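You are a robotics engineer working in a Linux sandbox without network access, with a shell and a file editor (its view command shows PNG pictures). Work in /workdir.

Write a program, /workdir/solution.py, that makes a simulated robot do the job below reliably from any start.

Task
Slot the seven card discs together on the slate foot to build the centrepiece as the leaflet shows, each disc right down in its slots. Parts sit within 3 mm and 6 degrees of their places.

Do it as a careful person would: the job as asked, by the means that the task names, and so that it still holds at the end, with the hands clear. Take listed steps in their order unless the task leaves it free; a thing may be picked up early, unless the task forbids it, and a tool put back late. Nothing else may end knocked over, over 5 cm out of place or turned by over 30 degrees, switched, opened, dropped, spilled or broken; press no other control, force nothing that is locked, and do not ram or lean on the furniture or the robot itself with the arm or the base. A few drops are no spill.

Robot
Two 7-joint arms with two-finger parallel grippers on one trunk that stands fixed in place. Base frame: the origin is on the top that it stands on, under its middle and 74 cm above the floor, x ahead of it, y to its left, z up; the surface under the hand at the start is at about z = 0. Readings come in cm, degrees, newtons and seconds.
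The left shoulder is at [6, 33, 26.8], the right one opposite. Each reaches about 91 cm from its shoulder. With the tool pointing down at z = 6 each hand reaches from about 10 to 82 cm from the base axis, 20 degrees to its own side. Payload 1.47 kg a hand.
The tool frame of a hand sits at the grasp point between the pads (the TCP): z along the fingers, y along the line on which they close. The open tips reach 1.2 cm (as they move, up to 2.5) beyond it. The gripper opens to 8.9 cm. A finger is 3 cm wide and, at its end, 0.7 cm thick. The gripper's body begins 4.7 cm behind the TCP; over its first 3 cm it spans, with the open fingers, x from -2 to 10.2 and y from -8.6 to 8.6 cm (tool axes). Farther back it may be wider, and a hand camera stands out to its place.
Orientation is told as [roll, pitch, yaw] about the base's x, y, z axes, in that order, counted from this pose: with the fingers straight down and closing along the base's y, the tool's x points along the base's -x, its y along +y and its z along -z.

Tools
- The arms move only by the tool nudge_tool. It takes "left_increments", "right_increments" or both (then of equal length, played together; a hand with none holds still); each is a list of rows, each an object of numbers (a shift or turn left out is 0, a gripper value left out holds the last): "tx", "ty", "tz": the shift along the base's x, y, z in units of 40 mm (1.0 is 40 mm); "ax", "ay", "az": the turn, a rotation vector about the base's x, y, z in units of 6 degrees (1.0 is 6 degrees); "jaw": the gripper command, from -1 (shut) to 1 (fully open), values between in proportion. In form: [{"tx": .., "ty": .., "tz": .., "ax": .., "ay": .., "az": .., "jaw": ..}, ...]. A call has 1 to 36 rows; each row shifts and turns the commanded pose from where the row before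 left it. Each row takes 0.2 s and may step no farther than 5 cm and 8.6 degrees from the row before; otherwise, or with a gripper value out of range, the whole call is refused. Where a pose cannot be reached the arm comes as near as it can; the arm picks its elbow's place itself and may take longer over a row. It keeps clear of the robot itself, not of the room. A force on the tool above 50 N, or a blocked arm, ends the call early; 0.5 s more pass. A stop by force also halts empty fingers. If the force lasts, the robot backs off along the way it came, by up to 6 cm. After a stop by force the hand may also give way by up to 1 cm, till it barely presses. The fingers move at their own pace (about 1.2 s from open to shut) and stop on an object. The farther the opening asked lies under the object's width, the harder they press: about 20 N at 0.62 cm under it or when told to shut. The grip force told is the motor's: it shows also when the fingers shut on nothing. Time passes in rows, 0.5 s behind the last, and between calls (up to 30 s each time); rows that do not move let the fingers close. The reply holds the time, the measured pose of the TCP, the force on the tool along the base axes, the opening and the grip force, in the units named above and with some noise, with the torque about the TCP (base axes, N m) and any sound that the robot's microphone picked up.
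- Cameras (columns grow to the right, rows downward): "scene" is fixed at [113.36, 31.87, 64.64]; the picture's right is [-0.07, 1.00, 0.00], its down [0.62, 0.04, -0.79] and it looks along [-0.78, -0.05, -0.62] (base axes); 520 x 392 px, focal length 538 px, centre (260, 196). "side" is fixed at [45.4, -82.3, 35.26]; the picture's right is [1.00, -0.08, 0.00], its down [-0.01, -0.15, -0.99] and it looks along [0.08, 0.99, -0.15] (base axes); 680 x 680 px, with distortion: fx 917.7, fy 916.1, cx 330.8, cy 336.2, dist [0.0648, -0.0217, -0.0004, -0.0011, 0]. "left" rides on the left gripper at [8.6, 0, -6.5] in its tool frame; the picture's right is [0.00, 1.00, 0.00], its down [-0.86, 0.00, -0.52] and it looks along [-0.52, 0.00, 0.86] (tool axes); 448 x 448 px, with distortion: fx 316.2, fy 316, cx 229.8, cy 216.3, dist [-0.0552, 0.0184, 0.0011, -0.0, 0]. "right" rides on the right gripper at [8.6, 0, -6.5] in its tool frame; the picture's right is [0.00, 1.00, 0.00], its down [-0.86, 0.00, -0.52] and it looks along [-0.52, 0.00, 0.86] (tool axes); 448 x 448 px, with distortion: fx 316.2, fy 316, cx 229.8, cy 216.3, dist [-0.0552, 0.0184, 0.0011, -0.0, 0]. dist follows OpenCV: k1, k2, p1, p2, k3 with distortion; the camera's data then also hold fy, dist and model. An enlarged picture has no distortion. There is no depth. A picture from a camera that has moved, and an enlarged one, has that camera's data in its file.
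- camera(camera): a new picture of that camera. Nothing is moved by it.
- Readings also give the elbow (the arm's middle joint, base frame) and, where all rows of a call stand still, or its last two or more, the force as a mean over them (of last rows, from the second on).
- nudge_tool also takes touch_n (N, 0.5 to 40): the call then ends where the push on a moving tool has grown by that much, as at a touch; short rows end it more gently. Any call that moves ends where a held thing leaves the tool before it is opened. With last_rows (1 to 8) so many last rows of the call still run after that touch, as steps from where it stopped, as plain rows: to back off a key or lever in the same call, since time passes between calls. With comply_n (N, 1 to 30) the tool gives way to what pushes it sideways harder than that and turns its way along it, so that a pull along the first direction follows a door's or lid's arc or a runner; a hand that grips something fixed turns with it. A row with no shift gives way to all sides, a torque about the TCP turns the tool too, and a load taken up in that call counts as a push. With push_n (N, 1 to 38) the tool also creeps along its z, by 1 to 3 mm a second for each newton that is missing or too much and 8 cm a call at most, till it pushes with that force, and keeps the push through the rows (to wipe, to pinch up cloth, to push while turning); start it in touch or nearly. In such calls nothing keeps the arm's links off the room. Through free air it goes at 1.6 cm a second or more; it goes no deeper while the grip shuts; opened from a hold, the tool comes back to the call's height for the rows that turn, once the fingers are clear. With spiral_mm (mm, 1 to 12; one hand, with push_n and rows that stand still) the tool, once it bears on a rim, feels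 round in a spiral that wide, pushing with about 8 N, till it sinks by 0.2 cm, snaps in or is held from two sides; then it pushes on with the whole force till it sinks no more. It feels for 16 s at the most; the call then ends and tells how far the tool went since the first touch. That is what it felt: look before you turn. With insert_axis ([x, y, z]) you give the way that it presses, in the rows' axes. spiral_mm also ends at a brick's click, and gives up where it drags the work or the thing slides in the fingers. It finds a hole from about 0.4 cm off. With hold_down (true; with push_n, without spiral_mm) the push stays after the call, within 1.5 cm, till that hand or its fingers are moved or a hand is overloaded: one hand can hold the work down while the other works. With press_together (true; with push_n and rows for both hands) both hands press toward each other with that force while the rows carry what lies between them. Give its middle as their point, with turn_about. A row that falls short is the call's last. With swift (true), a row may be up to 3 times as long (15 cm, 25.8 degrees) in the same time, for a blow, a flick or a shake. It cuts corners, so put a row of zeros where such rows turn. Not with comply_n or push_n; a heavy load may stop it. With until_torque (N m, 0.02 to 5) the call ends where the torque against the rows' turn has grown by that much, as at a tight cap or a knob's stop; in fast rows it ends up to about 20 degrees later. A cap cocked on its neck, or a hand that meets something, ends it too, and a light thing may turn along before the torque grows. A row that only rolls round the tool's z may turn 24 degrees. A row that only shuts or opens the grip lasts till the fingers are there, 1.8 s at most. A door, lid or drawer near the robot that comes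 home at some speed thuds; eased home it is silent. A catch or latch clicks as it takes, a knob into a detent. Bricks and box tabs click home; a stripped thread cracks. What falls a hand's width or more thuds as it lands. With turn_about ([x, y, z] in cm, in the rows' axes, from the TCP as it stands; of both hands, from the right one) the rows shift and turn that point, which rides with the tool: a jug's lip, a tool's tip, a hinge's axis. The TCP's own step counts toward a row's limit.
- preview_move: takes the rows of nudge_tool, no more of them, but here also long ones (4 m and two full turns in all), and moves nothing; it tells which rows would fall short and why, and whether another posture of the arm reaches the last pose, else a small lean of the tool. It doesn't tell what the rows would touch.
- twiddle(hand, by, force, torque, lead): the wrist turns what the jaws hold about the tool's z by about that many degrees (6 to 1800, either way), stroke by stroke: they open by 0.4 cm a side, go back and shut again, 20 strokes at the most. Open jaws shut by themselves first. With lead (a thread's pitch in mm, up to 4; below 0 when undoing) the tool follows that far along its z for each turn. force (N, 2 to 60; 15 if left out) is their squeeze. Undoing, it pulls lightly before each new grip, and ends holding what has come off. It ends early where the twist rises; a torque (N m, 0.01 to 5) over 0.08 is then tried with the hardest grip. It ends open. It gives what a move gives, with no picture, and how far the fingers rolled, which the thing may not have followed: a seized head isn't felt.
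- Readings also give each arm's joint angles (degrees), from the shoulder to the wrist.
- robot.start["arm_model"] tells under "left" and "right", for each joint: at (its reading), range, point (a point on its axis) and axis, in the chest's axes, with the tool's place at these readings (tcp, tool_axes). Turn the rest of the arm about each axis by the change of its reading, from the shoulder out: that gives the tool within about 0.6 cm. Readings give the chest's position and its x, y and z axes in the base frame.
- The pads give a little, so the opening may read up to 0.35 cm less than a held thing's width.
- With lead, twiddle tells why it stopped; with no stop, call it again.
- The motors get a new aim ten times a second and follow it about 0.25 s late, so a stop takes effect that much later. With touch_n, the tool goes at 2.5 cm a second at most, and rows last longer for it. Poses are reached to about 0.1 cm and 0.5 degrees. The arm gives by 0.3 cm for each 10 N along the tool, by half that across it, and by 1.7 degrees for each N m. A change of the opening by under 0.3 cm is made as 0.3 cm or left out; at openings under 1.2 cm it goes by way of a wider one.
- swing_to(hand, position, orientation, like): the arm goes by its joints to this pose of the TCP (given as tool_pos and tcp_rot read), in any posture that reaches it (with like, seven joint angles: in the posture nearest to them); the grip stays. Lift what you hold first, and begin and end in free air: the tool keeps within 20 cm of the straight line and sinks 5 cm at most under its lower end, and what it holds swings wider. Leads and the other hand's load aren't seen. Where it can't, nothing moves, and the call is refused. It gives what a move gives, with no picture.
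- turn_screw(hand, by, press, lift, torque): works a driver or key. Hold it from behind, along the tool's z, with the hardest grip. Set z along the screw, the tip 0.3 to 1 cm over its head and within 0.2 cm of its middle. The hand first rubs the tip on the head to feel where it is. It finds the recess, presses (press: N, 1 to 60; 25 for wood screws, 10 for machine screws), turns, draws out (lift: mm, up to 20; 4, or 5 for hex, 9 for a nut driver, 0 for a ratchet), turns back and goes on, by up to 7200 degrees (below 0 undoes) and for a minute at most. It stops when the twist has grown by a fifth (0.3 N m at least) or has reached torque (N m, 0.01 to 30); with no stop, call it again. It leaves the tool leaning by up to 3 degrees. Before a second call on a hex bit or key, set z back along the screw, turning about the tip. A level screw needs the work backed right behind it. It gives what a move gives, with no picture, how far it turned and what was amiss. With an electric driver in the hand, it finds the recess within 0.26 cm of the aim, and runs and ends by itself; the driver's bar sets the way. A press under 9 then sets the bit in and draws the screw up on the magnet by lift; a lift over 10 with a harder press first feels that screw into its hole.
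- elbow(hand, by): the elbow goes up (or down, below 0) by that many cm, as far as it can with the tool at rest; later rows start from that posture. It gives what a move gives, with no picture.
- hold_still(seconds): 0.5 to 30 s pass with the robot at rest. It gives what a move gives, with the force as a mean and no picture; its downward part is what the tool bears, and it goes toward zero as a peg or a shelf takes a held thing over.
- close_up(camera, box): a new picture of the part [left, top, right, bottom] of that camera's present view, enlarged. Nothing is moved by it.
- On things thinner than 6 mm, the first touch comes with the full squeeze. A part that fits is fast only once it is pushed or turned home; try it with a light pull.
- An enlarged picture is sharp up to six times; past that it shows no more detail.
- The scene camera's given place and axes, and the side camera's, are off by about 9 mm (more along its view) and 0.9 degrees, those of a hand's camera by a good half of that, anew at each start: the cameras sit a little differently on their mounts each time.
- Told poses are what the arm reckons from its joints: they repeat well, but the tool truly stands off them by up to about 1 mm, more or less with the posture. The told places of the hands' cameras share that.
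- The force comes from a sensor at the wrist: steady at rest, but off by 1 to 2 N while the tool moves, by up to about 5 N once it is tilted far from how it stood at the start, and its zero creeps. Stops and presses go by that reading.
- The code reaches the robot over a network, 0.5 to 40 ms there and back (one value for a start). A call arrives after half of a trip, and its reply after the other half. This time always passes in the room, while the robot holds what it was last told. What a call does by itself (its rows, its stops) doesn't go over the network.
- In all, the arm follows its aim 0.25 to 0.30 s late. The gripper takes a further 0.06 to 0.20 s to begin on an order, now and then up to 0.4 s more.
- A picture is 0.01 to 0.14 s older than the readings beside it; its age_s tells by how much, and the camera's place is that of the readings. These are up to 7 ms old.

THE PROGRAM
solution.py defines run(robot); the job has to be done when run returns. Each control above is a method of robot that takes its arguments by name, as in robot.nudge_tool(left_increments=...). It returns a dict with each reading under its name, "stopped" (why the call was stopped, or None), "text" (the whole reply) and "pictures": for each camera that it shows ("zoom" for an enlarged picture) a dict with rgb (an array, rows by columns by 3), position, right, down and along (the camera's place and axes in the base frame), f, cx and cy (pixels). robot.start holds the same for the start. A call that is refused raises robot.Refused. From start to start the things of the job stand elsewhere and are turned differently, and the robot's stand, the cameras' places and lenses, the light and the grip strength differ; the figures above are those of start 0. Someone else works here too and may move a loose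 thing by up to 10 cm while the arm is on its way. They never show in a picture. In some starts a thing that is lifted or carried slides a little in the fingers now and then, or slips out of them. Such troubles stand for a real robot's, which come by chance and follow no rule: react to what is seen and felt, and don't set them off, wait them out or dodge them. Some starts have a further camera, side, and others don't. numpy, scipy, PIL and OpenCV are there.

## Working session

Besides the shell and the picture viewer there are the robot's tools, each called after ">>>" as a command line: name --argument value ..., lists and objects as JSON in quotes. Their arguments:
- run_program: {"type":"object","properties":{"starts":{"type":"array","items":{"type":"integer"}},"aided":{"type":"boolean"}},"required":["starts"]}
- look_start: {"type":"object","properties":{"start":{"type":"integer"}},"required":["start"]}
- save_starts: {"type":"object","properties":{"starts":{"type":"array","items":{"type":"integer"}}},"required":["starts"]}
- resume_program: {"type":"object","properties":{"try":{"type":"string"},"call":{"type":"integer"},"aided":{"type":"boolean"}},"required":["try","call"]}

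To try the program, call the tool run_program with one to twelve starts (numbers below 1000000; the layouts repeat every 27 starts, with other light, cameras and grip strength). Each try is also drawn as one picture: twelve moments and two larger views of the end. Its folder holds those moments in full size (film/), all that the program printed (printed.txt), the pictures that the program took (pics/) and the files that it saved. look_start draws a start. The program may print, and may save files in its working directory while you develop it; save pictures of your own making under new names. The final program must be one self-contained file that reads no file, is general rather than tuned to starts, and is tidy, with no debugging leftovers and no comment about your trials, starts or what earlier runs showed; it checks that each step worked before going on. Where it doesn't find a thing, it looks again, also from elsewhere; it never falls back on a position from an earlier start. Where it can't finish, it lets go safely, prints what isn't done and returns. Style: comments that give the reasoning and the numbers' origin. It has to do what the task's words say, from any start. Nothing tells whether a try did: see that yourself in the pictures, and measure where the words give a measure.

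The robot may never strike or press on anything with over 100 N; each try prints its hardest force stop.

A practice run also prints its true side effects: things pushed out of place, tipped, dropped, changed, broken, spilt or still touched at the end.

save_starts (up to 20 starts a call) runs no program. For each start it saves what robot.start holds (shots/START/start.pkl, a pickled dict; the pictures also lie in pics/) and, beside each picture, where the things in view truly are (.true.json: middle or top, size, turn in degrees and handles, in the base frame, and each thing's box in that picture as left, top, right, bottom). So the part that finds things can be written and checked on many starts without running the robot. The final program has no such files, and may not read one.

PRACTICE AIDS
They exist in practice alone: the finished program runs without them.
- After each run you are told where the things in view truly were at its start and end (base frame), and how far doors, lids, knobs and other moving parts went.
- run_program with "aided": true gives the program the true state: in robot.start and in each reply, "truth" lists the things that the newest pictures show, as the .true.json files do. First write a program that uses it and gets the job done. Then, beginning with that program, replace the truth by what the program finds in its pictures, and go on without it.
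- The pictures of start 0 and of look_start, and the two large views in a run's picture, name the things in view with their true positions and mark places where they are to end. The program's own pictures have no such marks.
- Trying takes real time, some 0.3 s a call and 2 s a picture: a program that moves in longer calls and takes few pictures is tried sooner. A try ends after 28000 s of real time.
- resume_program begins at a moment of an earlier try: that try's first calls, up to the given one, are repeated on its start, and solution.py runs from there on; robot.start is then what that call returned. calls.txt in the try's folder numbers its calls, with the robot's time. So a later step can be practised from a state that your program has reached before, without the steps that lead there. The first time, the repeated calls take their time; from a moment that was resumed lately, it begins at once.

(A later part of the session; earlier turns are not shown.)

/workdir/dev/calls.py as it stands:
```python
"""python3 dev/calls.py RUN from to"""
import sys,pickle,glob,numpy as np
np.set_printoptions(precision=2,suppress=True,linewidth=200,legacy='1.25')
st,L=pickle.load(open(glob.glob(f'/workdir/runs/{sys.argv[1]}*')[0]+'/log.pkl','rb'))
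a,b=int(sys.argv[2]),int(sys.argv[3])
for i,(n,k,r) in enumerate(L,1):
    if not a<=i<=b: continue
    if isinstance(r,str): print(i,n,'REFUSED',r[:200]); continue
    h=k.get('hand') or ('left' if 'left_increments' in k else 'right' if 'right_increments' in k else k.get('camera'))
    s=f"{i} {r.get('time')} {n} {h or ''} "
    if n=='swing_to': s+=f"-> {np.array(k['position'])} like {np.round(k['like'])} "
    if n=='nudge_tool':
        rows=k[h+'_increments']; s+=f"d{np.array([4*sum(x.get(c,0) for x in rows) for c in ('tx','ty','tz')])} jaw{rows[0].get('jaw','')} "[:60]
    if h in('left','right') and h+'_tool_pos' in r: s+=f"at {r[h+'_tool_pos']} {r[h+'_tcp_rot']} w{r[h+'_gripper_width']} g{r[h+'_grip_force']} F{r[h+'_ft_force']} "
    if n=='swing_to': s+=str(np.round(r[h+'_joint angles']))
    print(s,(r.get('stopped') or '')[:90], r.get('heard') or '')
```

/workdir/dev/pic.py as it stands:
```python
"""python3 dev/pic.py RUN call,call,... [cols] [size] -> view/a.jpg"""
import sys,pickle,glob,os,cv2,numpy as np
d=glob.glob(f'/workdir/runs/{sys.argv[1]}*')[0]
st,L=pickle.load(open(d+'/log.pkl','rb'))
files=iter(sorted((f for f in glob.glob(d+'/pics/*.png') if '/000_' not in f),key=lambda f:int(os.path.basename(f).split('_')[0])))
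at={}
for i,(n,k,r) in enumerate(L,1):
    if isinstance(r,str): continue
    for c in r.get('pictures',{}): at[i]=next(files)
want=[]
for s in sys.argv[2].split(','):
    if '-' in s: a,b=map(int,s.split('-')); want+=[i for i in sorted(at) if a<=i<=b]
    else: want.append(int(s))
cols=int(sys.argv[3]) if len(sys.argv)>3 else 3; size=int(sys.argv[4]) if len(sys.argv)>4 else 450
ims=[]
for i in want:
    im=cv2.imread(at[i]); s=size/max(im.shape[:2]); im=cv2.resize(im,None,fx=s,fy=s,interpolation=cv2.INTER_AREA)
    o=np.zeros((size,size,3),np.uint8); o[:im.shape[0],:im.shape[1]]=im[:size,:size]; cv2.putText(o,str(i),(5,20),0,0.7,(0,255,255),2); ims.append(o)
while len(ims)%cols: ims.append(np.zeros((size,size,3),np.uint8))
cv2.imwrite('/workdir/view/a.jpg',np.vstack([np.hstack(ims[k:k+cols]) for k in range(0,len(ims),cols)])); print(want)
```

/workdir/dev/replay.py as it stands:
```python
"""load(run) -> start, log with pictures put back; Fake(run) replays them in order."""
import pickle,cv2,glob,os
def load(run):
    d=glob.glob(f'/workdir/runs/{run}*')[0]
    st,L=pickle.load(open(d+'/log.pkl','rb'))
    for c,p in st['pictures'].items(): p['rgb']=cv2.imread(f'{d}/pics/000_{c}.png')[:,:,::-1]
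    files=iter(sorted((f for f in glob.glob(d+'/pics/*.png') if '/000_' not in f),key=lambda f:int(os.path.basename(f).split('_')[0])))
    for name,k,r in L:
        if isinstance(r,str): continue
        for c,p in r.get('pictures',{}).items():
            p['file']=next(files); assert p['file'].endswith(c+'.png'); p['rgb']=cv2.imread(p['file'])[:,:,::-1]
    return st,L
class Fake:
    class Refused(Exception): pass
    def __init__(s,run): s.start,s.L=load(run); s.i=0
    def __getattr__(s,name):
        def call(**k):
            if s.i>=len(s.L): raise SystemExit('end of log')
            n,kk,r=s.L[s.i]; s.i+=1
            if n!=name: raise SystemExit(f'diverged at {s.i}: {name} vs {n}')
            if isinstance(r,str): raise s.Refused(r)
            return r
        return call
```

```bash
cd /workdir; grep -v "trace$" runs/056_start29/full.txt | awk '/===== grey/{n++} n==1' | cut -c1-170 | tail -32; python3 dev/calls.py 056_start29 222 262 | cut -c1-170;  python3 dev/pic.py 056_start29 222-275 4 400; grep -h "straighten\|eased" runs/056*/full.txt
```

```text
[55] stray [40.27 26.15  5.6 ] [-64.8  -0.1   4.9] support [0.86, 0.93] 497 (array([0.9 , 0.42, 0.09]), 0.82)
[56] locate foot [42.23 27.06 -0.01] [25.1  0.   0. ] support [0.77] 185 
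CHECK pink [-0.01 -0.04  0.1 ] [ 1.97  0.52 -0.53] 0.68 0.6
===== pink 267.3
choose 112.1 loose pink disc left  tilt 30 route 48.4
[57] measure [40.25 26.15  5.6 ] [-64.9  -0.2   4.4] support [0.92] 311 (array([-0.01, -0.01,  0.  , -0.45, -0.04, -0.08]), 0.72)
[58] measure [40.22 26.14  5.65] [-64.9  -0.3   4.6] support [0.92, 0.81] 537 (array([-0.  , -0.03,  0.05,  0.19, -0.09,  0.01]), 0.72)
[59] in fingers [-0.02  0.04  2.72] [ -0.  150.2   0. ] support [0.8] 126 
[60] locate foot [42.39 27.19 -0.02] [25.2  0.   0. ] support [0.49] 445 
Setback: the foot is not where it was
DEV at call 219 295.2
find foot 0 1.77 0.03 [41.73 27.06] 30
   seen 0.82 [41.73 26.56] 33
[61] locate foot [42.22 26.98 -0.06] [25.2  0.   0. ] support [0.81] 217 
   parts [0.81, 0.83]
[62] locate foot [42.19 27.05  0.02] [25.3  0.   0. ] support [0.83] 255 
CHECK pink [-0.03 -0.04  0.1 ] [ 1.98  0.1  -0.05] 0.66 0.56
[63] in fingers [-0.02  0.06  2.72] [ -0.  150.2   0. ] support [0.7] 128 
[64] locate foot [42.39 27.17 -0.02] [25.2  0.   0. ] support [0.56] 462 
[65] locate foot [41.85 27.53  0.14] [25.3  0.   0. ] support [0.83] 715 
   in plane [-0.01  0.06  2.64] [0.81 0.81 0.81 0.15]
   in plane slots [-0.02  0.06  2.63] [ -0.  150.2   0. ] [0.02 0.02 0.35 0.35 0.92 0.93 0.93 0.42 0.42 0.04 0.06]
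   aimed [-0.02  0.06  2.63] 150.2
[66] in fingers [-0.02  0.05  2.63] [ -0.  150.2   0. ] support [0.76] 132 
[67] locate foot [42.08 27.08 -0.  ] [25.4  0.   0. ] support [0.66] 269 
[68] locate foot [42.02 27.62  0.32] [25.7  0.   0. ] support [0.74] 270 
   in plane [-0.32  0.05  3.08] [0.9  0.9  0.9  0.13]
   in plane slots [-0.32  0.05  3.08] [ -0.  147.2   0. ] [0.   0.08 0.28 0.34 0.78 0.29 0.38 0.4  0.01 0.05 0.07]
   aimed [-0.32  0.05  3.08] 147.2
   lowered True [-0.04 -0.04  0.04] [-0.5, 0.1, 0.2]
[69] locate foot [42.15 27.08 -0.04] [25.4  0.   0. ] support [0.92] 351 
CHECK pink [-0.    0.04  0.07] [0.1  0.34 0.37] 0.95 0.79
222 305.2 nudge_tool right d[0.   0.   8.05] jaw at [53.46, 2.81, 37.96] [-0.1, -44.9, 115.2] w1.76 g0.0 F[0.2, -0.5, -0.6]   
223 None camera scene   
224 None camera left   
225 None camera right   
226 308.6 swing_to right -> [ 41.04 -22.19  40.34] like [-15. -20.  30. 105.   0.  95.   0.] at [41.01, -22.27, 40.29] [9.7, -2.4, -166.8] w1.76 g0.0 F[0.1, 0.1, -0.5] [-
227 310.2 swing_to left -> [41.75 15.06 38.  ] like [-17. -18.  35. 107.  10.  89. -73.] at [41.79, 15.03, 38.01] [-0.1, 0.2, 90.1] w0.24 g18.6 F[-0.2, 0.3, -0.1] [-14. -
228 311.2 hold_still    
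229 None camera left   
230 None close_up left   
231 314.7 swing_to left -> [53.08 32.09 26.6 ] like [ 16.  -1. -14. 112.  -0.  69.  26.] at [53.12, 32.18, 26.63] [0.2, -0.1, -154.7] w0.24 g18.8 F[-0.4, 0.1, 0.1] [  5. 
232 315.7 hold_still    
233 None close_up left   
234 319.3 swing_to left -> [39.85 27.42 23.99] like [ -35.  -37.   23.  150.   48.   68. -100.] at [39.91, 27.44, 24.01] [0.1, 29.7, 115.6] w0.24 g18.7 F[-0.7, -0.1, 0.3]
235 320.3 hold_still    
236 None close_up left   
237 322.7 swing_to right -> [37.94 -4.07 52.33] like [ 41.  -7.  13.  81. -22. 100. -52.] at [37.97, -4.0, 52.29] [21.2, -12.9, -81.8] w1.76 g0.1 F[0.7, -0.3, -0.3] [ 40.
238 324.5 swing_to right -> [18.12 15.54 39.32] like [  75.  -13.   14.  116.  -43.   61. -100.] at [18.11, 15.58, 39.3] [-0.2, -44.8, 25.7] w1.76 g0.0 F[0.8, -0.5, -0.5]
239 325.5 hold_still    
240 None close_up right   
241 332.0 nudge_tool left d[  0.17   0.07 -13.15] jaw at [39.96, 27.45, 10.81] [0.1, 29.7, 115.0] w0.24 g18.5 F[-0.5, -0.3, 0.1]   
242 333.0 hold_still    
243 None close_up left   
244 334.6 swing_to right -> [24.85 19.03 33.61] like [  72.    2.    6.  103.  -23.   61. -119.] at [24.86, 19.07, 33.58] [0.1, -24.8, 24.8] w1.76 g0.1 F[0.8, -0.4, -0.5]
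245 335.6 hold_still    
246 None close_up right   
247 337.5 nudge_tool left d[-0.25  0.02  0.  ] jaw at [39.77, 27.46, 10.81] [-0.3, 32.9, 115.3] w0.24 g18.9 F[-0.7, 0.2, 0.2]   
248 338.6 nudge_tool left d[-0.05  0.03  0.  ] jaw at [39.77, 27.46, 10.81] [-0.3, 32.9, 115.3] w0.24 g18.2 F[-0.5, -0.1, 0.1]   
249 339.8 nudge_tool left d[-0.05  0.03  0.  ] jaw at [39.71, 27.58, 10.83] [-0.3, 32.9, 115.3] w0.24 g18.7 F[-0.6, 0.0, 0.3]   
250 341.0 nudge_tool left d[-0.01 -0.04 -0.01] jaw at [39.65, 27.51, 10.82] [-0.3, 32.9, 115.3] w0.24 g19.0 F[-0.4, 0.3, 0.0]   
251 342.9 nudge_tool left d[ 0.07 -0.   -2.91] jaw at [39.68, 27.47, 8.4] [-0.3, 33.0, 115.2] w0.24 g19.4 F[-0.5, 0.1, 0.2]  stopped in row 2 (left hand): the force on th
252 343.9 nudge_tool left d[0 0 0] jaw-0.5955056179775281 at [39.69, 27.47, 8.4] [0.2, 32.7, 115.5] w1.8 g0.1 F[-0.5, 0.2, 0.1]   
253 345.7 nudge_tool left d[ 0.  0. 15.] jaw at [39.7, 27.53, 23.36] [0.1, 32.6, 115.4] w1.8 g0.1 F[-0.9, -0.4, 0.1]   
254 349.3 swing_to right -> [ 43.86 -11.15  42.44] like [30. -5.  0. 90.  0. 95.  0.] at [43.88, -11.1, 42.43] [0.1, -0.1, -150.2] w1.76 g0.0 F[0.1, -0.4, -0.4] [29. -5. 
255 350.6 swing_to left -> [34.6  17.99 26.6 ] like [ -25.  -43.   41.  137.   27.   79. -123.] at [34.57, 18.0, 26.59] [-0.1, -0.2, 55.3] w1.8 g0.1 F[-0.5, 0.1, 0.3] [ -
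256 351.7 hold_still    
257 None close_up left   
258 355.7 swing_to left -> [51.13 19.69 31.2 ] like [ 18.  -2.  -1. 105.  -0.  77. -18.] at [51.18, 19.72, 31.2] [0.0, -0.1, 145.3] w1.8 g0.1 F[-0.9, 0.3, 0.1] [ 12.  -2.
259 356.7 hold_still    
260 None close_up left   
261 358.2 swing_to left -> [53.32 19.42 38.  ] like [ 16.   4.  -0.  87.   0.  89. -14.] at [53.36, 19.44, 37.99] [-0.1, 0.1, 150.0] w1.8 g0.2 F[-0.3, 0.0, 0.4] [ 12.   4
262 359.2 hold_still    
[223, 224, 225, 229, 230, 233, 236, 240, 243, 246, 257, 260, 263, 267, 272]
straighten left 20.9
straighten left 31.6
   eased out -0.2 0 0.4
   eased out -0.8 0 -0.1
   eased out 6.7 0 0.0
```

View /workdir/view/a.jpg

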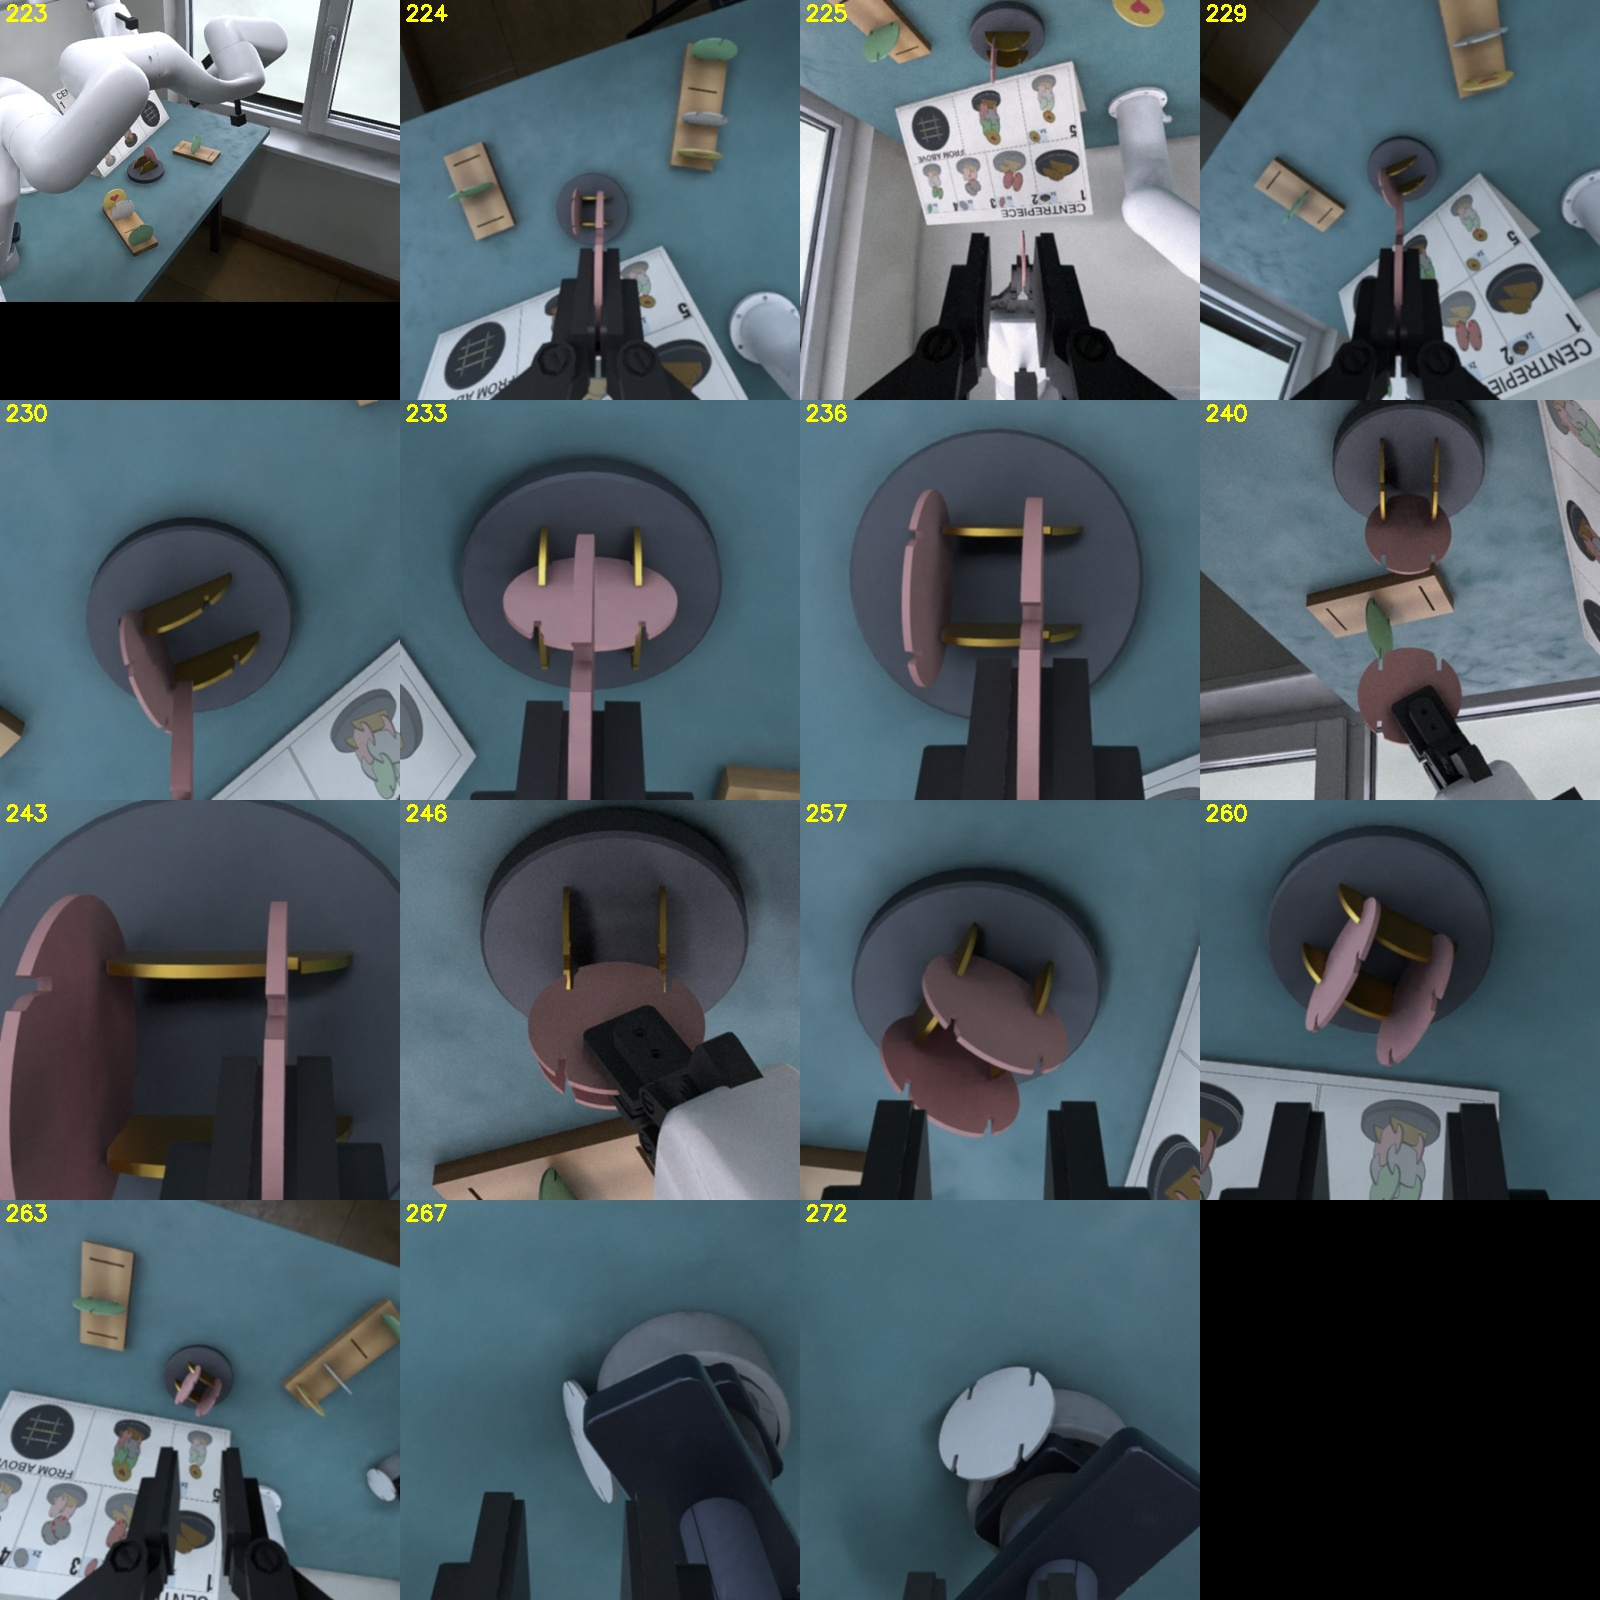

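```bash
cd /workdir; ls; ls dev snaps | head -100; wc -l src/*
```

```text
dev
old
pics
runs
shots
snaps
solution.py
src
start0
view
dev:
acr.py
aid.py
bot1.py
calls.py
ck.py
common.py
ds1.py
ed.py
exp1.py
exp_sil.py
final.sh
final_046.py
held.pkl
k0.py
kin.py
lay.py
lib0.py
lint.py
ls.py
mk.sh
mk106.sh
mkres.py
mont.py
phys.py
pic.py
replay.py
rp.py
slips.py
sm.sh
snap.py
solution_022.py
solution_026.py
solution_030.py
src_020
src_022
src_026
src_028
src_031
src_032
src_038
src_040
src_045
src_046
swings.npy
t1.py
t10.py
t11.py
t12.py
t13.py
t14.py
t15.py
t16.py
t2.py
t3.py
t4.py
t5.py
t6.py
t7.py
t8.py
t9.py
t_106.py
t_acr.py
t_acr2.py
t_acr3.py
t_cal.py
t_carve.py
t_carve2.py
t_collect.py
t_contact.py
t_contact2.py
t_cover.py
t_drops.py
t_edge.py
t_elbow.py
t_feas.py
t_feat.py
t_gap.py
t_guard.py
t_inplane.py
t_ins.py
t_jam.py
t_links.py
t_loose.py
t_mosaic.py
t_nat.py
t_next.py
t_over.py
t_plan.py
t_px.py
t_ref.py
t_replan.py
t_rim.py
t_sing.py
t_snap.py
t_table.py
t_wall.py
t_why.py
tail.py
tr.py
   111 src/a_head.py
   301 src/b_shapes.py
   128 src/c_arm.py
   206 src/d_fit.py
   176 src/e_plan.py
   327 src/f_body.py
   238 src/g_find.py
   111 src/h_measure.py
   193 src/i_holds.py
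   768 src/j_job.py
  2559 total
```

```bash
cd /workdir; cat src/g_find.py
```

```text
# ---------------------------------------------------------------- finding things by their colours

# Each material's ln(red / green), ln(green / blue) and ln(green), less those of the teal table top
# in the same picture, and their scatter; measured over many cameras and lights.
PAINTS = {"table": ((0.04, 0.00, 0.0), (0.05, 0.035, 0.4)),
          "wood": ((0.49, 0.29, 0.0), (0.08, 0.10, 0.25)),
          "slate": ((0.27, -0.03, -0.35), (0.04, 0.03, 0.22)),
          "brass": ((0.48, 0.75, -0.7), (0.08, 0.18, 0.5)),
          "paper": ((0.31, 0.06, 0.4), (0.05, 0.04, 0.3)),
          "pink": ((0.60, 0.09, -0.1), (0.05, 0.05, 0.3)),
          "grey": ((0.32, 0.06, 0.25), (0.05, 0.06, 0.3)),
          "green": ((0.05, 0.30, 0.1), (0.05, 0.06, 0.3)),
          "gold": ((0.45, 0.58, 0.2), (0.06, 0.08, 0.3))}
CARDS = ("pink", "grey", "green", "gold")


def tint(rgb):
    red, green, blue = np.moveaxis(np.log(np.asarray(rgb, np.float32) + 4), -1, 0)
    return np.stack([red - green, green - blue, green], axis=-1)


def unlikeness(tints, paint):
    middle, scatter = PAINTS[paint]
    return np.sum(((tints - middle) / scatter) ** 2, axis=-1)


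def table_tint(view):
    """The tint of the table: that of the most teal fifth of the open pixels that are not nearly black."""
    tints = tint(cv2.GaussianBlur(view.rgb, (0, 0), 0.8))[view.open >= view.open.max()]
    tints = tints[tints[:, 2] >= min(3.5, np.median(tints[:, 2]))]
    redness = tints[:, 0] - 0.6 * tints[:, 1]
    # The limits are the table's under the strongest colour casts, in case little of it shows.
    return np.clip(np.median(tints[redness <= np.percentile(redness, 20)], 0), (-0.45, -0.22, 4.0), (-0.17, 0.06, 5.2))


def balanced(view):
    return tint(cv2.GaussianBlur(view.rgb, (0, 0), 0.8)) - view.balance


def bare_table(view):
    """The mask of the pixels that surely show the table.

    The sky in the window is of its hue but brighter, and its mirror image in the pane is dimmer and patchy.
    """
    tints = balanced(view)
    bare = (unlikeness(tints, "table") < 6.8) & (np.abs(tints[..., 2]) < 0.45)
    patches = cv2.connectedComponents(cv2.erode(bare.astype(np.uint8) * view.open, np.ones((9, 9))))[1]
    return (patches > 0) & (np.bincount(patches.ravel())[patches] > 1000)


def table_spots(view):
    """Places where a picture shows the table, drawn 6% towards the camera to allow for its errors."""
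    rays, eye = view.rays(np.argwhere(bare_table(view))[::7, ::-1]), view.camera[:3, 3]
    rays = rays[rays[:, 2] < -0.3]
    return (eye - 0.94 * rays * eye[2] / rays[:, 2:])[:, :2]


class Glance:
    """A whole picture, sorted by material."""

    def __init__(self, view):
        self.view, tints = view, balanced(view)
        like = {paint: 1 / (1 + (unlikeness(tints, paint) / 9) ** 3) for paint in PAINTS}
        table, wood = like["table"], like["wood"]
        card = np.max([like[paint] for paint in CARDS], 0)
        dark = np.clip(3 * (cv2.blur(tints[..., 2], (61, 61)) - tints[..., 2]), 0, 1) * (1 - table)
        # The brown floor passes for wood or brass, but lies outside the table's outline.
        top = cv2.erode((table > 0.7).astype(np.uint8) * view.open, np.ones((5, 5)))
        if top.any():
            cv2.fillConvexPoly(top, cv2.convexHull(cv2.findNonZero(top)), 1)
        top = cv2.dilate(top, np.ones((9, 9)))
        # What each kind of spot gains or loses by what is seen there.  Bare table round a thing
        # proves little by itself, so it gains little.
        gains = {"table": 1.3 * table - 0.8,
                 "board": top * np.maximum(2 * wood, 0.9 * card) - table - 0.6,
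                 "card": 1.2 * np.maximum(card, wood) - table - 0.5,
                 "slate": 2 * top * np.maximum(like["slate"], like["brass"] / 2) - table - 0.7,
                 "brass": 3 * top * cv2.dilate(like["brass"], np.ones((5, 5))) - table - 1,
                 "paper": 1.5 * like["paper"] * (1 - dark) - 2 * table - 0.6,
                 "print": 3 * dark - 2 * table - 1}
        self.gains = {kind: (gain * view.open).astype(np.float32) for kind, gain in gains.items()}

    def score(self, spots, places):
        """How well a thing's spots fit this picture, for each of the places (x, y, yaw)."""
        view, total = self.view, np.zeros(len(places), np.float32)
        eye, axes = view.camera[:3, 3], view.camera[:3, :3].astype(np.float32)
        turns = turn(2, places[:, 2]).astype(np.float32)
        away = (np.c_[places[:, :2], 0 * places[:, 0]] - eye).astype(np.float32)
        away_own = np.einsum("nji,nj->ni", turns, away)
        origin, to_camera = away @ axes, np.einsum("ji,njk->nik", axes, turns)
        for kind, point, normal in spots:
            q = origin + to_camera @ point
            pixels = (view.centre + view.f * q[:, :2] / np.maximum(q[:, 2:], 1e-3)).clip(0, view.size - 1).astype(int)
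            square_on = -(away_own + point) @ normal / np.maximum(q[:, 2], 1e-3)
            total += self.gains[kind][pixels[:, 1], pixels[:, 0]] * np.clip(4 * square_on - 0.3, 0, 1)
        # A near picture counts for more than a far one.
        return total / len(spots) * np.minimum(view.f / np.linalg.norm(away, axis=1) / 6, 2)


def spots_of(thing):
    """Sample spots on and round a thing: (kind, point, the side from which it shows)."""
    up, spots = (0, 0, 1), []
    circle = turn(2, np.arange(15, 360, 30))[:, :, 0]
    if isinstance(thing, Leaflet):
        def panel(foot, x, s):
            slope = np.array([0, LEAFLET_RIDGE - foot, LEAFLET_TOP])
            return (x, foot, 0) + s * unit(slope), (0, np.sign(foot) * slope[2], abs(slope[1]))

        spots += [("paper", *panel(LEAFLET_FRONT, x, s)) for x in (-20, -7, 7, 20) for s in (1, 13.5, 28.5)]
        spots += [("paper", *panel(LEAFLET_FRONT, x, 6.3)) for x in (-9, 4.5, 19.5)]
        spots += [("paper", *panel(LEAFLET_BACK, x, s)) for x in (-20, 0, 20) for s in (4, 25)]
        # The dark round plan at the lower right, and the foot drawn at the upper left.
        spots += [("print", *panel(LEAFLET_FRONT, 12.5 + 3.5 * x, 6.3 + 3.5 * s)) for x, s, _ in circle[::2]]
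        spots += [("print", *panel(LEAFLET_FRONT, x, 18)) for x in (-17, -13)]
        spots += [("table", (x, LEAFLET_FRONT - 2, 0), (0, -1, 0.6)) for x in range(-20, 21, 8)]
        spots += [("table", (x, y, 0), (x, 0, 12)) for x in (-23.5, 23.5) for y in (-8, -2, 6)]
        spots += [("table", (x, LEAFLET_BACK + 2.5, 0), (0, 1, 0.3)) for x in (-16, 0, 16)]
    elif isinstance(thing, Rack):
        end = thing.length / 2
        spots += [("board", (x, y, RACK_TOP), up) for x in (-2.9, 0, 2.9) for y in np.linspace(0.7 - end, end - 0.7, 7)]
        spots += [("table", (x, y, 0), (x, 0, 2)) for x in (-5, 5) for y in np.linspace(1 - end, end - 1, 5)]
        spots += [("table", (x, side * (end + 1.8), 0), (0, side, 0.6)) for x in (-2.5, 0, 2.5) for side in (-1, 1)]
    else:
        spots += [("slate", (5.2 * x, 5.2 * y, FOOT_TOP), (x, y, 1 if thing.discs() else 4)) for x, y, _ in circle]
        spots += [("table", (7.6 * x, 7.6 * y, 0), (x, y, 1)) for x, y, _ in circle]
        if len(thing.discs()) < 3:
            spots += [("brass", (x, y, FOOT_TOP + 1.5), up) for x in (-2.7, 0, 2.7) for y in PAIR]
    for disc, x, side in itertools.product(thing.discs(), (-2.2, 2.2), (-1, 1)):
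        spots.append(("card", carry(disc.place, (x, 0, 1.2)), side * disc.place[:3, 1]))
    return [(kind, np.float32(point), np.float32(unit(np.array(side, float)))) for kind, point, side in spots]


def doubt(places, refuted):
    """How often a close look near each place has been in vain."""
    return sum(np.linalg.norm(places[:, :2] - T[:2, 3], axis=1) < 4 for T in refuted)


def likeliest(thing, glances, places, count=1, middle=None, refuted=()):
    """The best (score, pose) of a thing among the places (x, y, yaw), each polished, none close to another.

    Of places that no picture shows, those nearest to `middle` come first.
    """
    spots = spots_of(thing)

    def scores(some):
        total, doubts = sum(glance.score(spots, some) for glance in glances), doubt(some, refuted)
        total = np.minimum(total, total * 0.4 ** doubts) - doubts / 4
        return total if middle is None else total - np.hypot(*(some[:, :2] - middle).T) / 2000

    found, rough = [], scores(places)
    while len(found) < count and len(places):
        starts = places[np.argsort(-rough)[:5]]
        for step in (1.0, 0.5):
            steps = np.array(list(itertools.product((-1, 0, 1), repeat=3))) * (step, step, 5 * step)
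            starts = (starts[:, None] + steps).reshape(-1, 3)
            fine = scores(starts)
            starts = starts[np.argsort(-fine)[:5]]
        found.append((fine.max(), pose(*starts[0, :2], 0, starts[0, 2])))
        far = np.hypot(*(places[:, :2] - starts[0, :2]).T) > 8
        places, rough = places[far], rough[far]
    return sorted(found, key=lambda entry: -entry[0])


def places_in(low, high, step, yaws):
    return np.stack(np.meshgrid(np.arange(low[0], high[0], step), np.arange(low[1], high[1], step), yaws), -1).reshape(-1, 3)


class Trace:
    """Where a picture shows a card's colour that the known things do not account for: 1 if so, -1 if not."""

    def __init__(self, view, colour, things, table):
        self.view, tints = view, balanced(view)
        unlike = {paint: unlikeness(tints, paint) for paint in PAINTS}
        # The floor beside the table is as brown as the racks, and the leaflet has discs printed on it.
        unlike["paper"] = unlike[colour]
        rival, covered = np.minimum(np.minimum(unlike["table"], unlike["wood"]), 36), np.zeros(view.open.shape, bool)
        for T, half, paint in (solid for thing in things for solid in thing.painted_solids()):
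            mask = view.shadow(corners(grown([(T, half)], 0.2))) > 0
            rival, covered = np.where(mask, np.minimum(rival, unlike[paint]), rival), covered | mask
        gain = np.tanh((rival - unlike[colour]) / 6)
        # Walls pass for grey card and the floor for gold, so what shows beyond the table counts for nothing.
        rays, eye = view.rays(np.argwhere(np.ones(gain.shape))[:, ::-1]), view.camera[:3, 3]
        beyond = outside(eye - rays * eye[2] / np.minimum(rays[:, 2:], -0.01), ConvexHull(table)).reshape(gain.shape) > 1
        # Where a known thing shows, the disc may still lie behind it.
        self.gain = np.where(covered, np.maximum(gain, -0.1), gain) * view.open * ~beyond

    def guesses(self, count):
        """Middles and normals of discs that would cover some of the coloured pixels: flat ones, and others."""
        weights = np.maximum(cv2.blur(self.gain, (7, 7)), 1e-2).ravel() ** 3
        rows, columns = np.unravel_index(RANDOM.choice(weights.size, count, p=weights / weights.sum()), self.gain.shape)
        rays = self.view.rays(np.c_[columns, rows])
        flat, eye = RANDOM.random(count) < 0.3, self.view.camera[:3, 3]
        heights = np.where(flat, THICK / 2, RANDOM.exponential(5, count))
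        middles = eye + rays * ((heights - eye[2]) / np.minimum(rays[:, 2], -0.1))[:, None]
        return np.c_[middles, np.where(flat[:, None], (0, 0, 1), unit(RANDOM.normal(size=(count, 3))))]

    def mean(self, points):
        columns, rows = np.moveaxis(np.clip(self.view.project(points) + 0.5, 0, self.view.size - 1).astype(int), -1, 0)
        return self.gain[rows, columns].mean(1)

    def score(self, faces, middles, normals):
        """The gain over each disc's face, by the area that it takes up against a disc that lies flat below."""
        eye = self.view.camera[:3, 3]
        square_on = np.abs(np.sum(unit(eye - middles) * normals, 1)) + THICK / RADIUS
        # A patch that goes on all round the disc is too large to be it.
        halo = self.mean(middles[:, None] + ring(RADIUS + 1, 12)[:, ::2] @ self.view.camera[:3, :2].T)
        return (self.mean(faces) - np.maximum(halo, 0)) * square_on * (eye[2] / np.maximum(eye[2] - middles[:, 2], 8)) ** 2


def likeliest_disc(traces, solids, near, refuted):
    """The (score, pose but for its spin) of the disc that best explains the traces, by breeding guesses."""
    face = np.vstack([ring(radius, count) for radius, count in ((1.3, 5), (2.4, 10), (3.2, 15))])

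    def axes(normals):
        level = unit(np.cross(normals, (1e-3, 2e-3, 1)))
        return np.stack([level, normals, np.cross(level, normals)], axis=-1)

    def scores(guesses):
        middles, normals = guesses[:, :3], unit(guesses[:, 3:])
        offsets = np.einsum("nij,pj->npi", axes(normals), face)
        seen = sum(trace.score(middles[:, None] + offsets, middles, normals) for trace in traces)
        # It seldom rolls far from where it was lost.  And it has to rest on something, without being sunk into it.
        seen = np.minimum(seen, seen / (1 + np.hypot(*(middles - near)[:, :2].T) / 15))
        body = middles[:, None] + offsets * RADIUS / 3.2
        gap = np.minimum(body[..., 2], distance(body, solids)).min(1)
        return seen * 0.5 ** doubt(middles, refuted) - 0.1 * len(traces) * np.maximum(np.abs(gap) - 0.4, 0)

    guesses = np.vstack([trace.guesses(2400 // len(traces)) for trace in traces])
    for size in np.geomspace(1.2, 0.1, 10):
        best = guesses[np.argsort(-scores(guesses))[:40]]
        steps = RANDOM.normal(size=(20, 40, 6)) * size * (1, 1, 0.6, 0.2, 0.2, 0.2)
        guesses = np.vstack([best, *(best + steps)])
    fine = scores(guesses)
    best, T = guesses[np.argmax(fine)], np.eye(4)
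    T[:3] = np.c_[axes(unit(best[3:])), best[:3]]
    return fine.max(), T
```

```bash
cd /workdir; cat dev/t_px.py; cat dev/snap.py; cat dev/t_snap.py; ls snaps; ls runs | tail -30
```

```text
exec(open('/workdir/dev/snap.py').read())
def pics(run):
    d=glob.glob(f'/workdir/runs/{run}*')[0]
    st,L=pickle.load(open(d+'/log.pkl','rb'))
    files=iter(sorted((f for f in glob.glob(d+'/pics/*.png') if '/000_' not in f),key=lambda f:int(os.path.basename(f).split('_')[0])))
    at={}
    for i,(n,k,r) in enumerate(L,1):
        if isinstance(r,str): continue
        for c,p in r.get('pictures',{}).items(): at[i]=(c,p,next(files),r,k)
    return at
def view_of(entry):
    c,p,f,r,k=entry; p=dict(p); p["rgb"]=cv2.imread(f)[:,:,::-1]; w=View(p); w.open=np.ones(w.rgb.shape[:2],bool); return w
if __name__=='__main__':
    at=pics('056_start36')
    for i,(u,v) in ((90,(237,175)),(93,(218,176)),(96,(212,30)),(105,(88,175)),(108,(425,288))):
        w=view_of(at[i]); w.balance=table_tint(w); px=w.rgb[v-3:v+4,u-3:u+4].reshape(-1,3)
        _print(i,np.median(px,0),w.balance,np.median(balanced(w)[v-3:v+4,u-3:u+4].reshape(-1,3),0), w.rgb.max((0,1)))
    _print(at[90][3].get('truth'))
"""restore(file) -> Job in that state, with the present source"""
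import glob,sys,os
for f in sorted(glob.glob('/workdir/src/*.py'))+['/workdir/dev/tail.py']: exec(compile(open(f).read(),f,'exec'))
class Still:
    class Refused(Exception): pass
def restore(file):
    s=pickle.load(open(file,'rb')); d=glob.glob(f"/workdir/runs/{s['run']}*")[0]
    st,_=pickle.load(open(d+'/log.pkl','rb'))
    for c,p in st['pictures'].items(): p['rgb']=cv2.imread(f'{d}/pics/000_{c}.png')[:,:,::-1]
    r=Still(); r.start=st; job=Job(r); b=job.body; b.readings.update(s['readings']); b.table=s['table']; b.camera_errors=s['errors']; job.lost=[]
    for h in HANDS: b.arms[h].cover(GAP)
    for kind,name,T,discs in s['things']:
        if kind=='Stray':
            t=Stray(Part(DISC[discs[0][0]],None,discs[0][0]),T[:3,3] if T is not None else None,T); t.parts[0].place=discs[0][1]; b.things.append(t); continue
        t=next(t for t in b.things if t.name==name); t.T=T
        for x in t.discs(): t.remove(x)
        t.parts+=[Part(DISC[c],p,c) for c,p in discs]
    return job
"""python3 dev/t_snap.py RUN : pickle the program's world at each fetch of a loose disc -> snaps/"""
import glob,sys,os
code=open(glob.glob(f'/workdir/runs/{sys.argv[1]}*/solution.py')[0]).read()
exec(compile(code,'sol','exec')); exec(open('/workdir/dev/replay.py').read())
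fake=Fake(sys.argv[1]); rec=Recorder(fake)
if DROPS: install_drops(rec)
_fetch=Job.fetch; seen=set()
def fetch(self):
    b=self.body
    if (os.environ.get("ALL") or any(isinstance(t,Stray) for t in b.known())) and fake.i not in seen:
        seen.add(fake.i)
        snap=dict(run=sys.argv[1],call=fake.i,readings={k:v for k,v in b.readings.items() if k not in('pictures','truth')},table=b.table,errors=b.camera_errors,
          things=[(type(t).__name__,t.name,t.T,[(d.colour,d.place) for d in t.discs()]) for t in b.things])
        pickle.dump(snap,open(f'/workdir/snaps/{sys.argv[1]}_{fake.i:04d}.pkl','wb'))
    return _fetch(self)
Job.fetch=fetch
_print=lambda *a:None
try: Job(rec).build()
except BaseException as e: sys.stdout.write(repr(e)[:100]+'\n')
sys.stdout.write(f'{sys.argv[1]} {len(seen)} snaps, to call {fake.i} of {len(fake.L)}\n')
032_start10_0089.pkl
032_start10_0106.pkl
032_start10_0123.pkl
032_start10_0143.pkl
032_start10_0240.pkl
032_start10_0376.pkl
032_start10_0469.pkl
032_start10_0561.pkl
032_start10_0618.pkl
032_start10_0644.pkl
032_start10_0673.pkl
032_start10_0701.pkl
032_start10_0717.pkl
032_start10_0736.pkl
032_start10_0783.pkl
032_start10_0809.pkl
032_start10_0826.pkl
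032_start13_0080.pkl
032_start13_0177.pkl
032_start13_0309.pkl
032_start16_0063.pkl
032_start16_0159.pkl
032_start19_0230.pkl
032_start19_0311.pkl
032_start19_0395.pkl
032_start19_0413.pkl
032_start19_0497.pkl
032_start19_0515.pkl
047_start106_0027.pkl
047_start106_0083.pkl
047_start106_0118.pkl
047_start106_0128.pkl
047_start106_0192.pkl
047_start106_0233.pkl
047_start106_0268.pkl
047_start106_0313.pkl
cases.pkl
042_start4
043_start4
044_start15
045_start4
046_start100
046_start101
046_start102
046_start103
046_start104
046_start105
046_start106
046_start107
046_start108
046_start109
046_start110
046_start111
047_start106
047_start109
048_start106
049_start106
050_start106
051_start106
052_start106
053_start106
054_start106
055_start106
056_start24
056_start29
056_start36
056_start4
```

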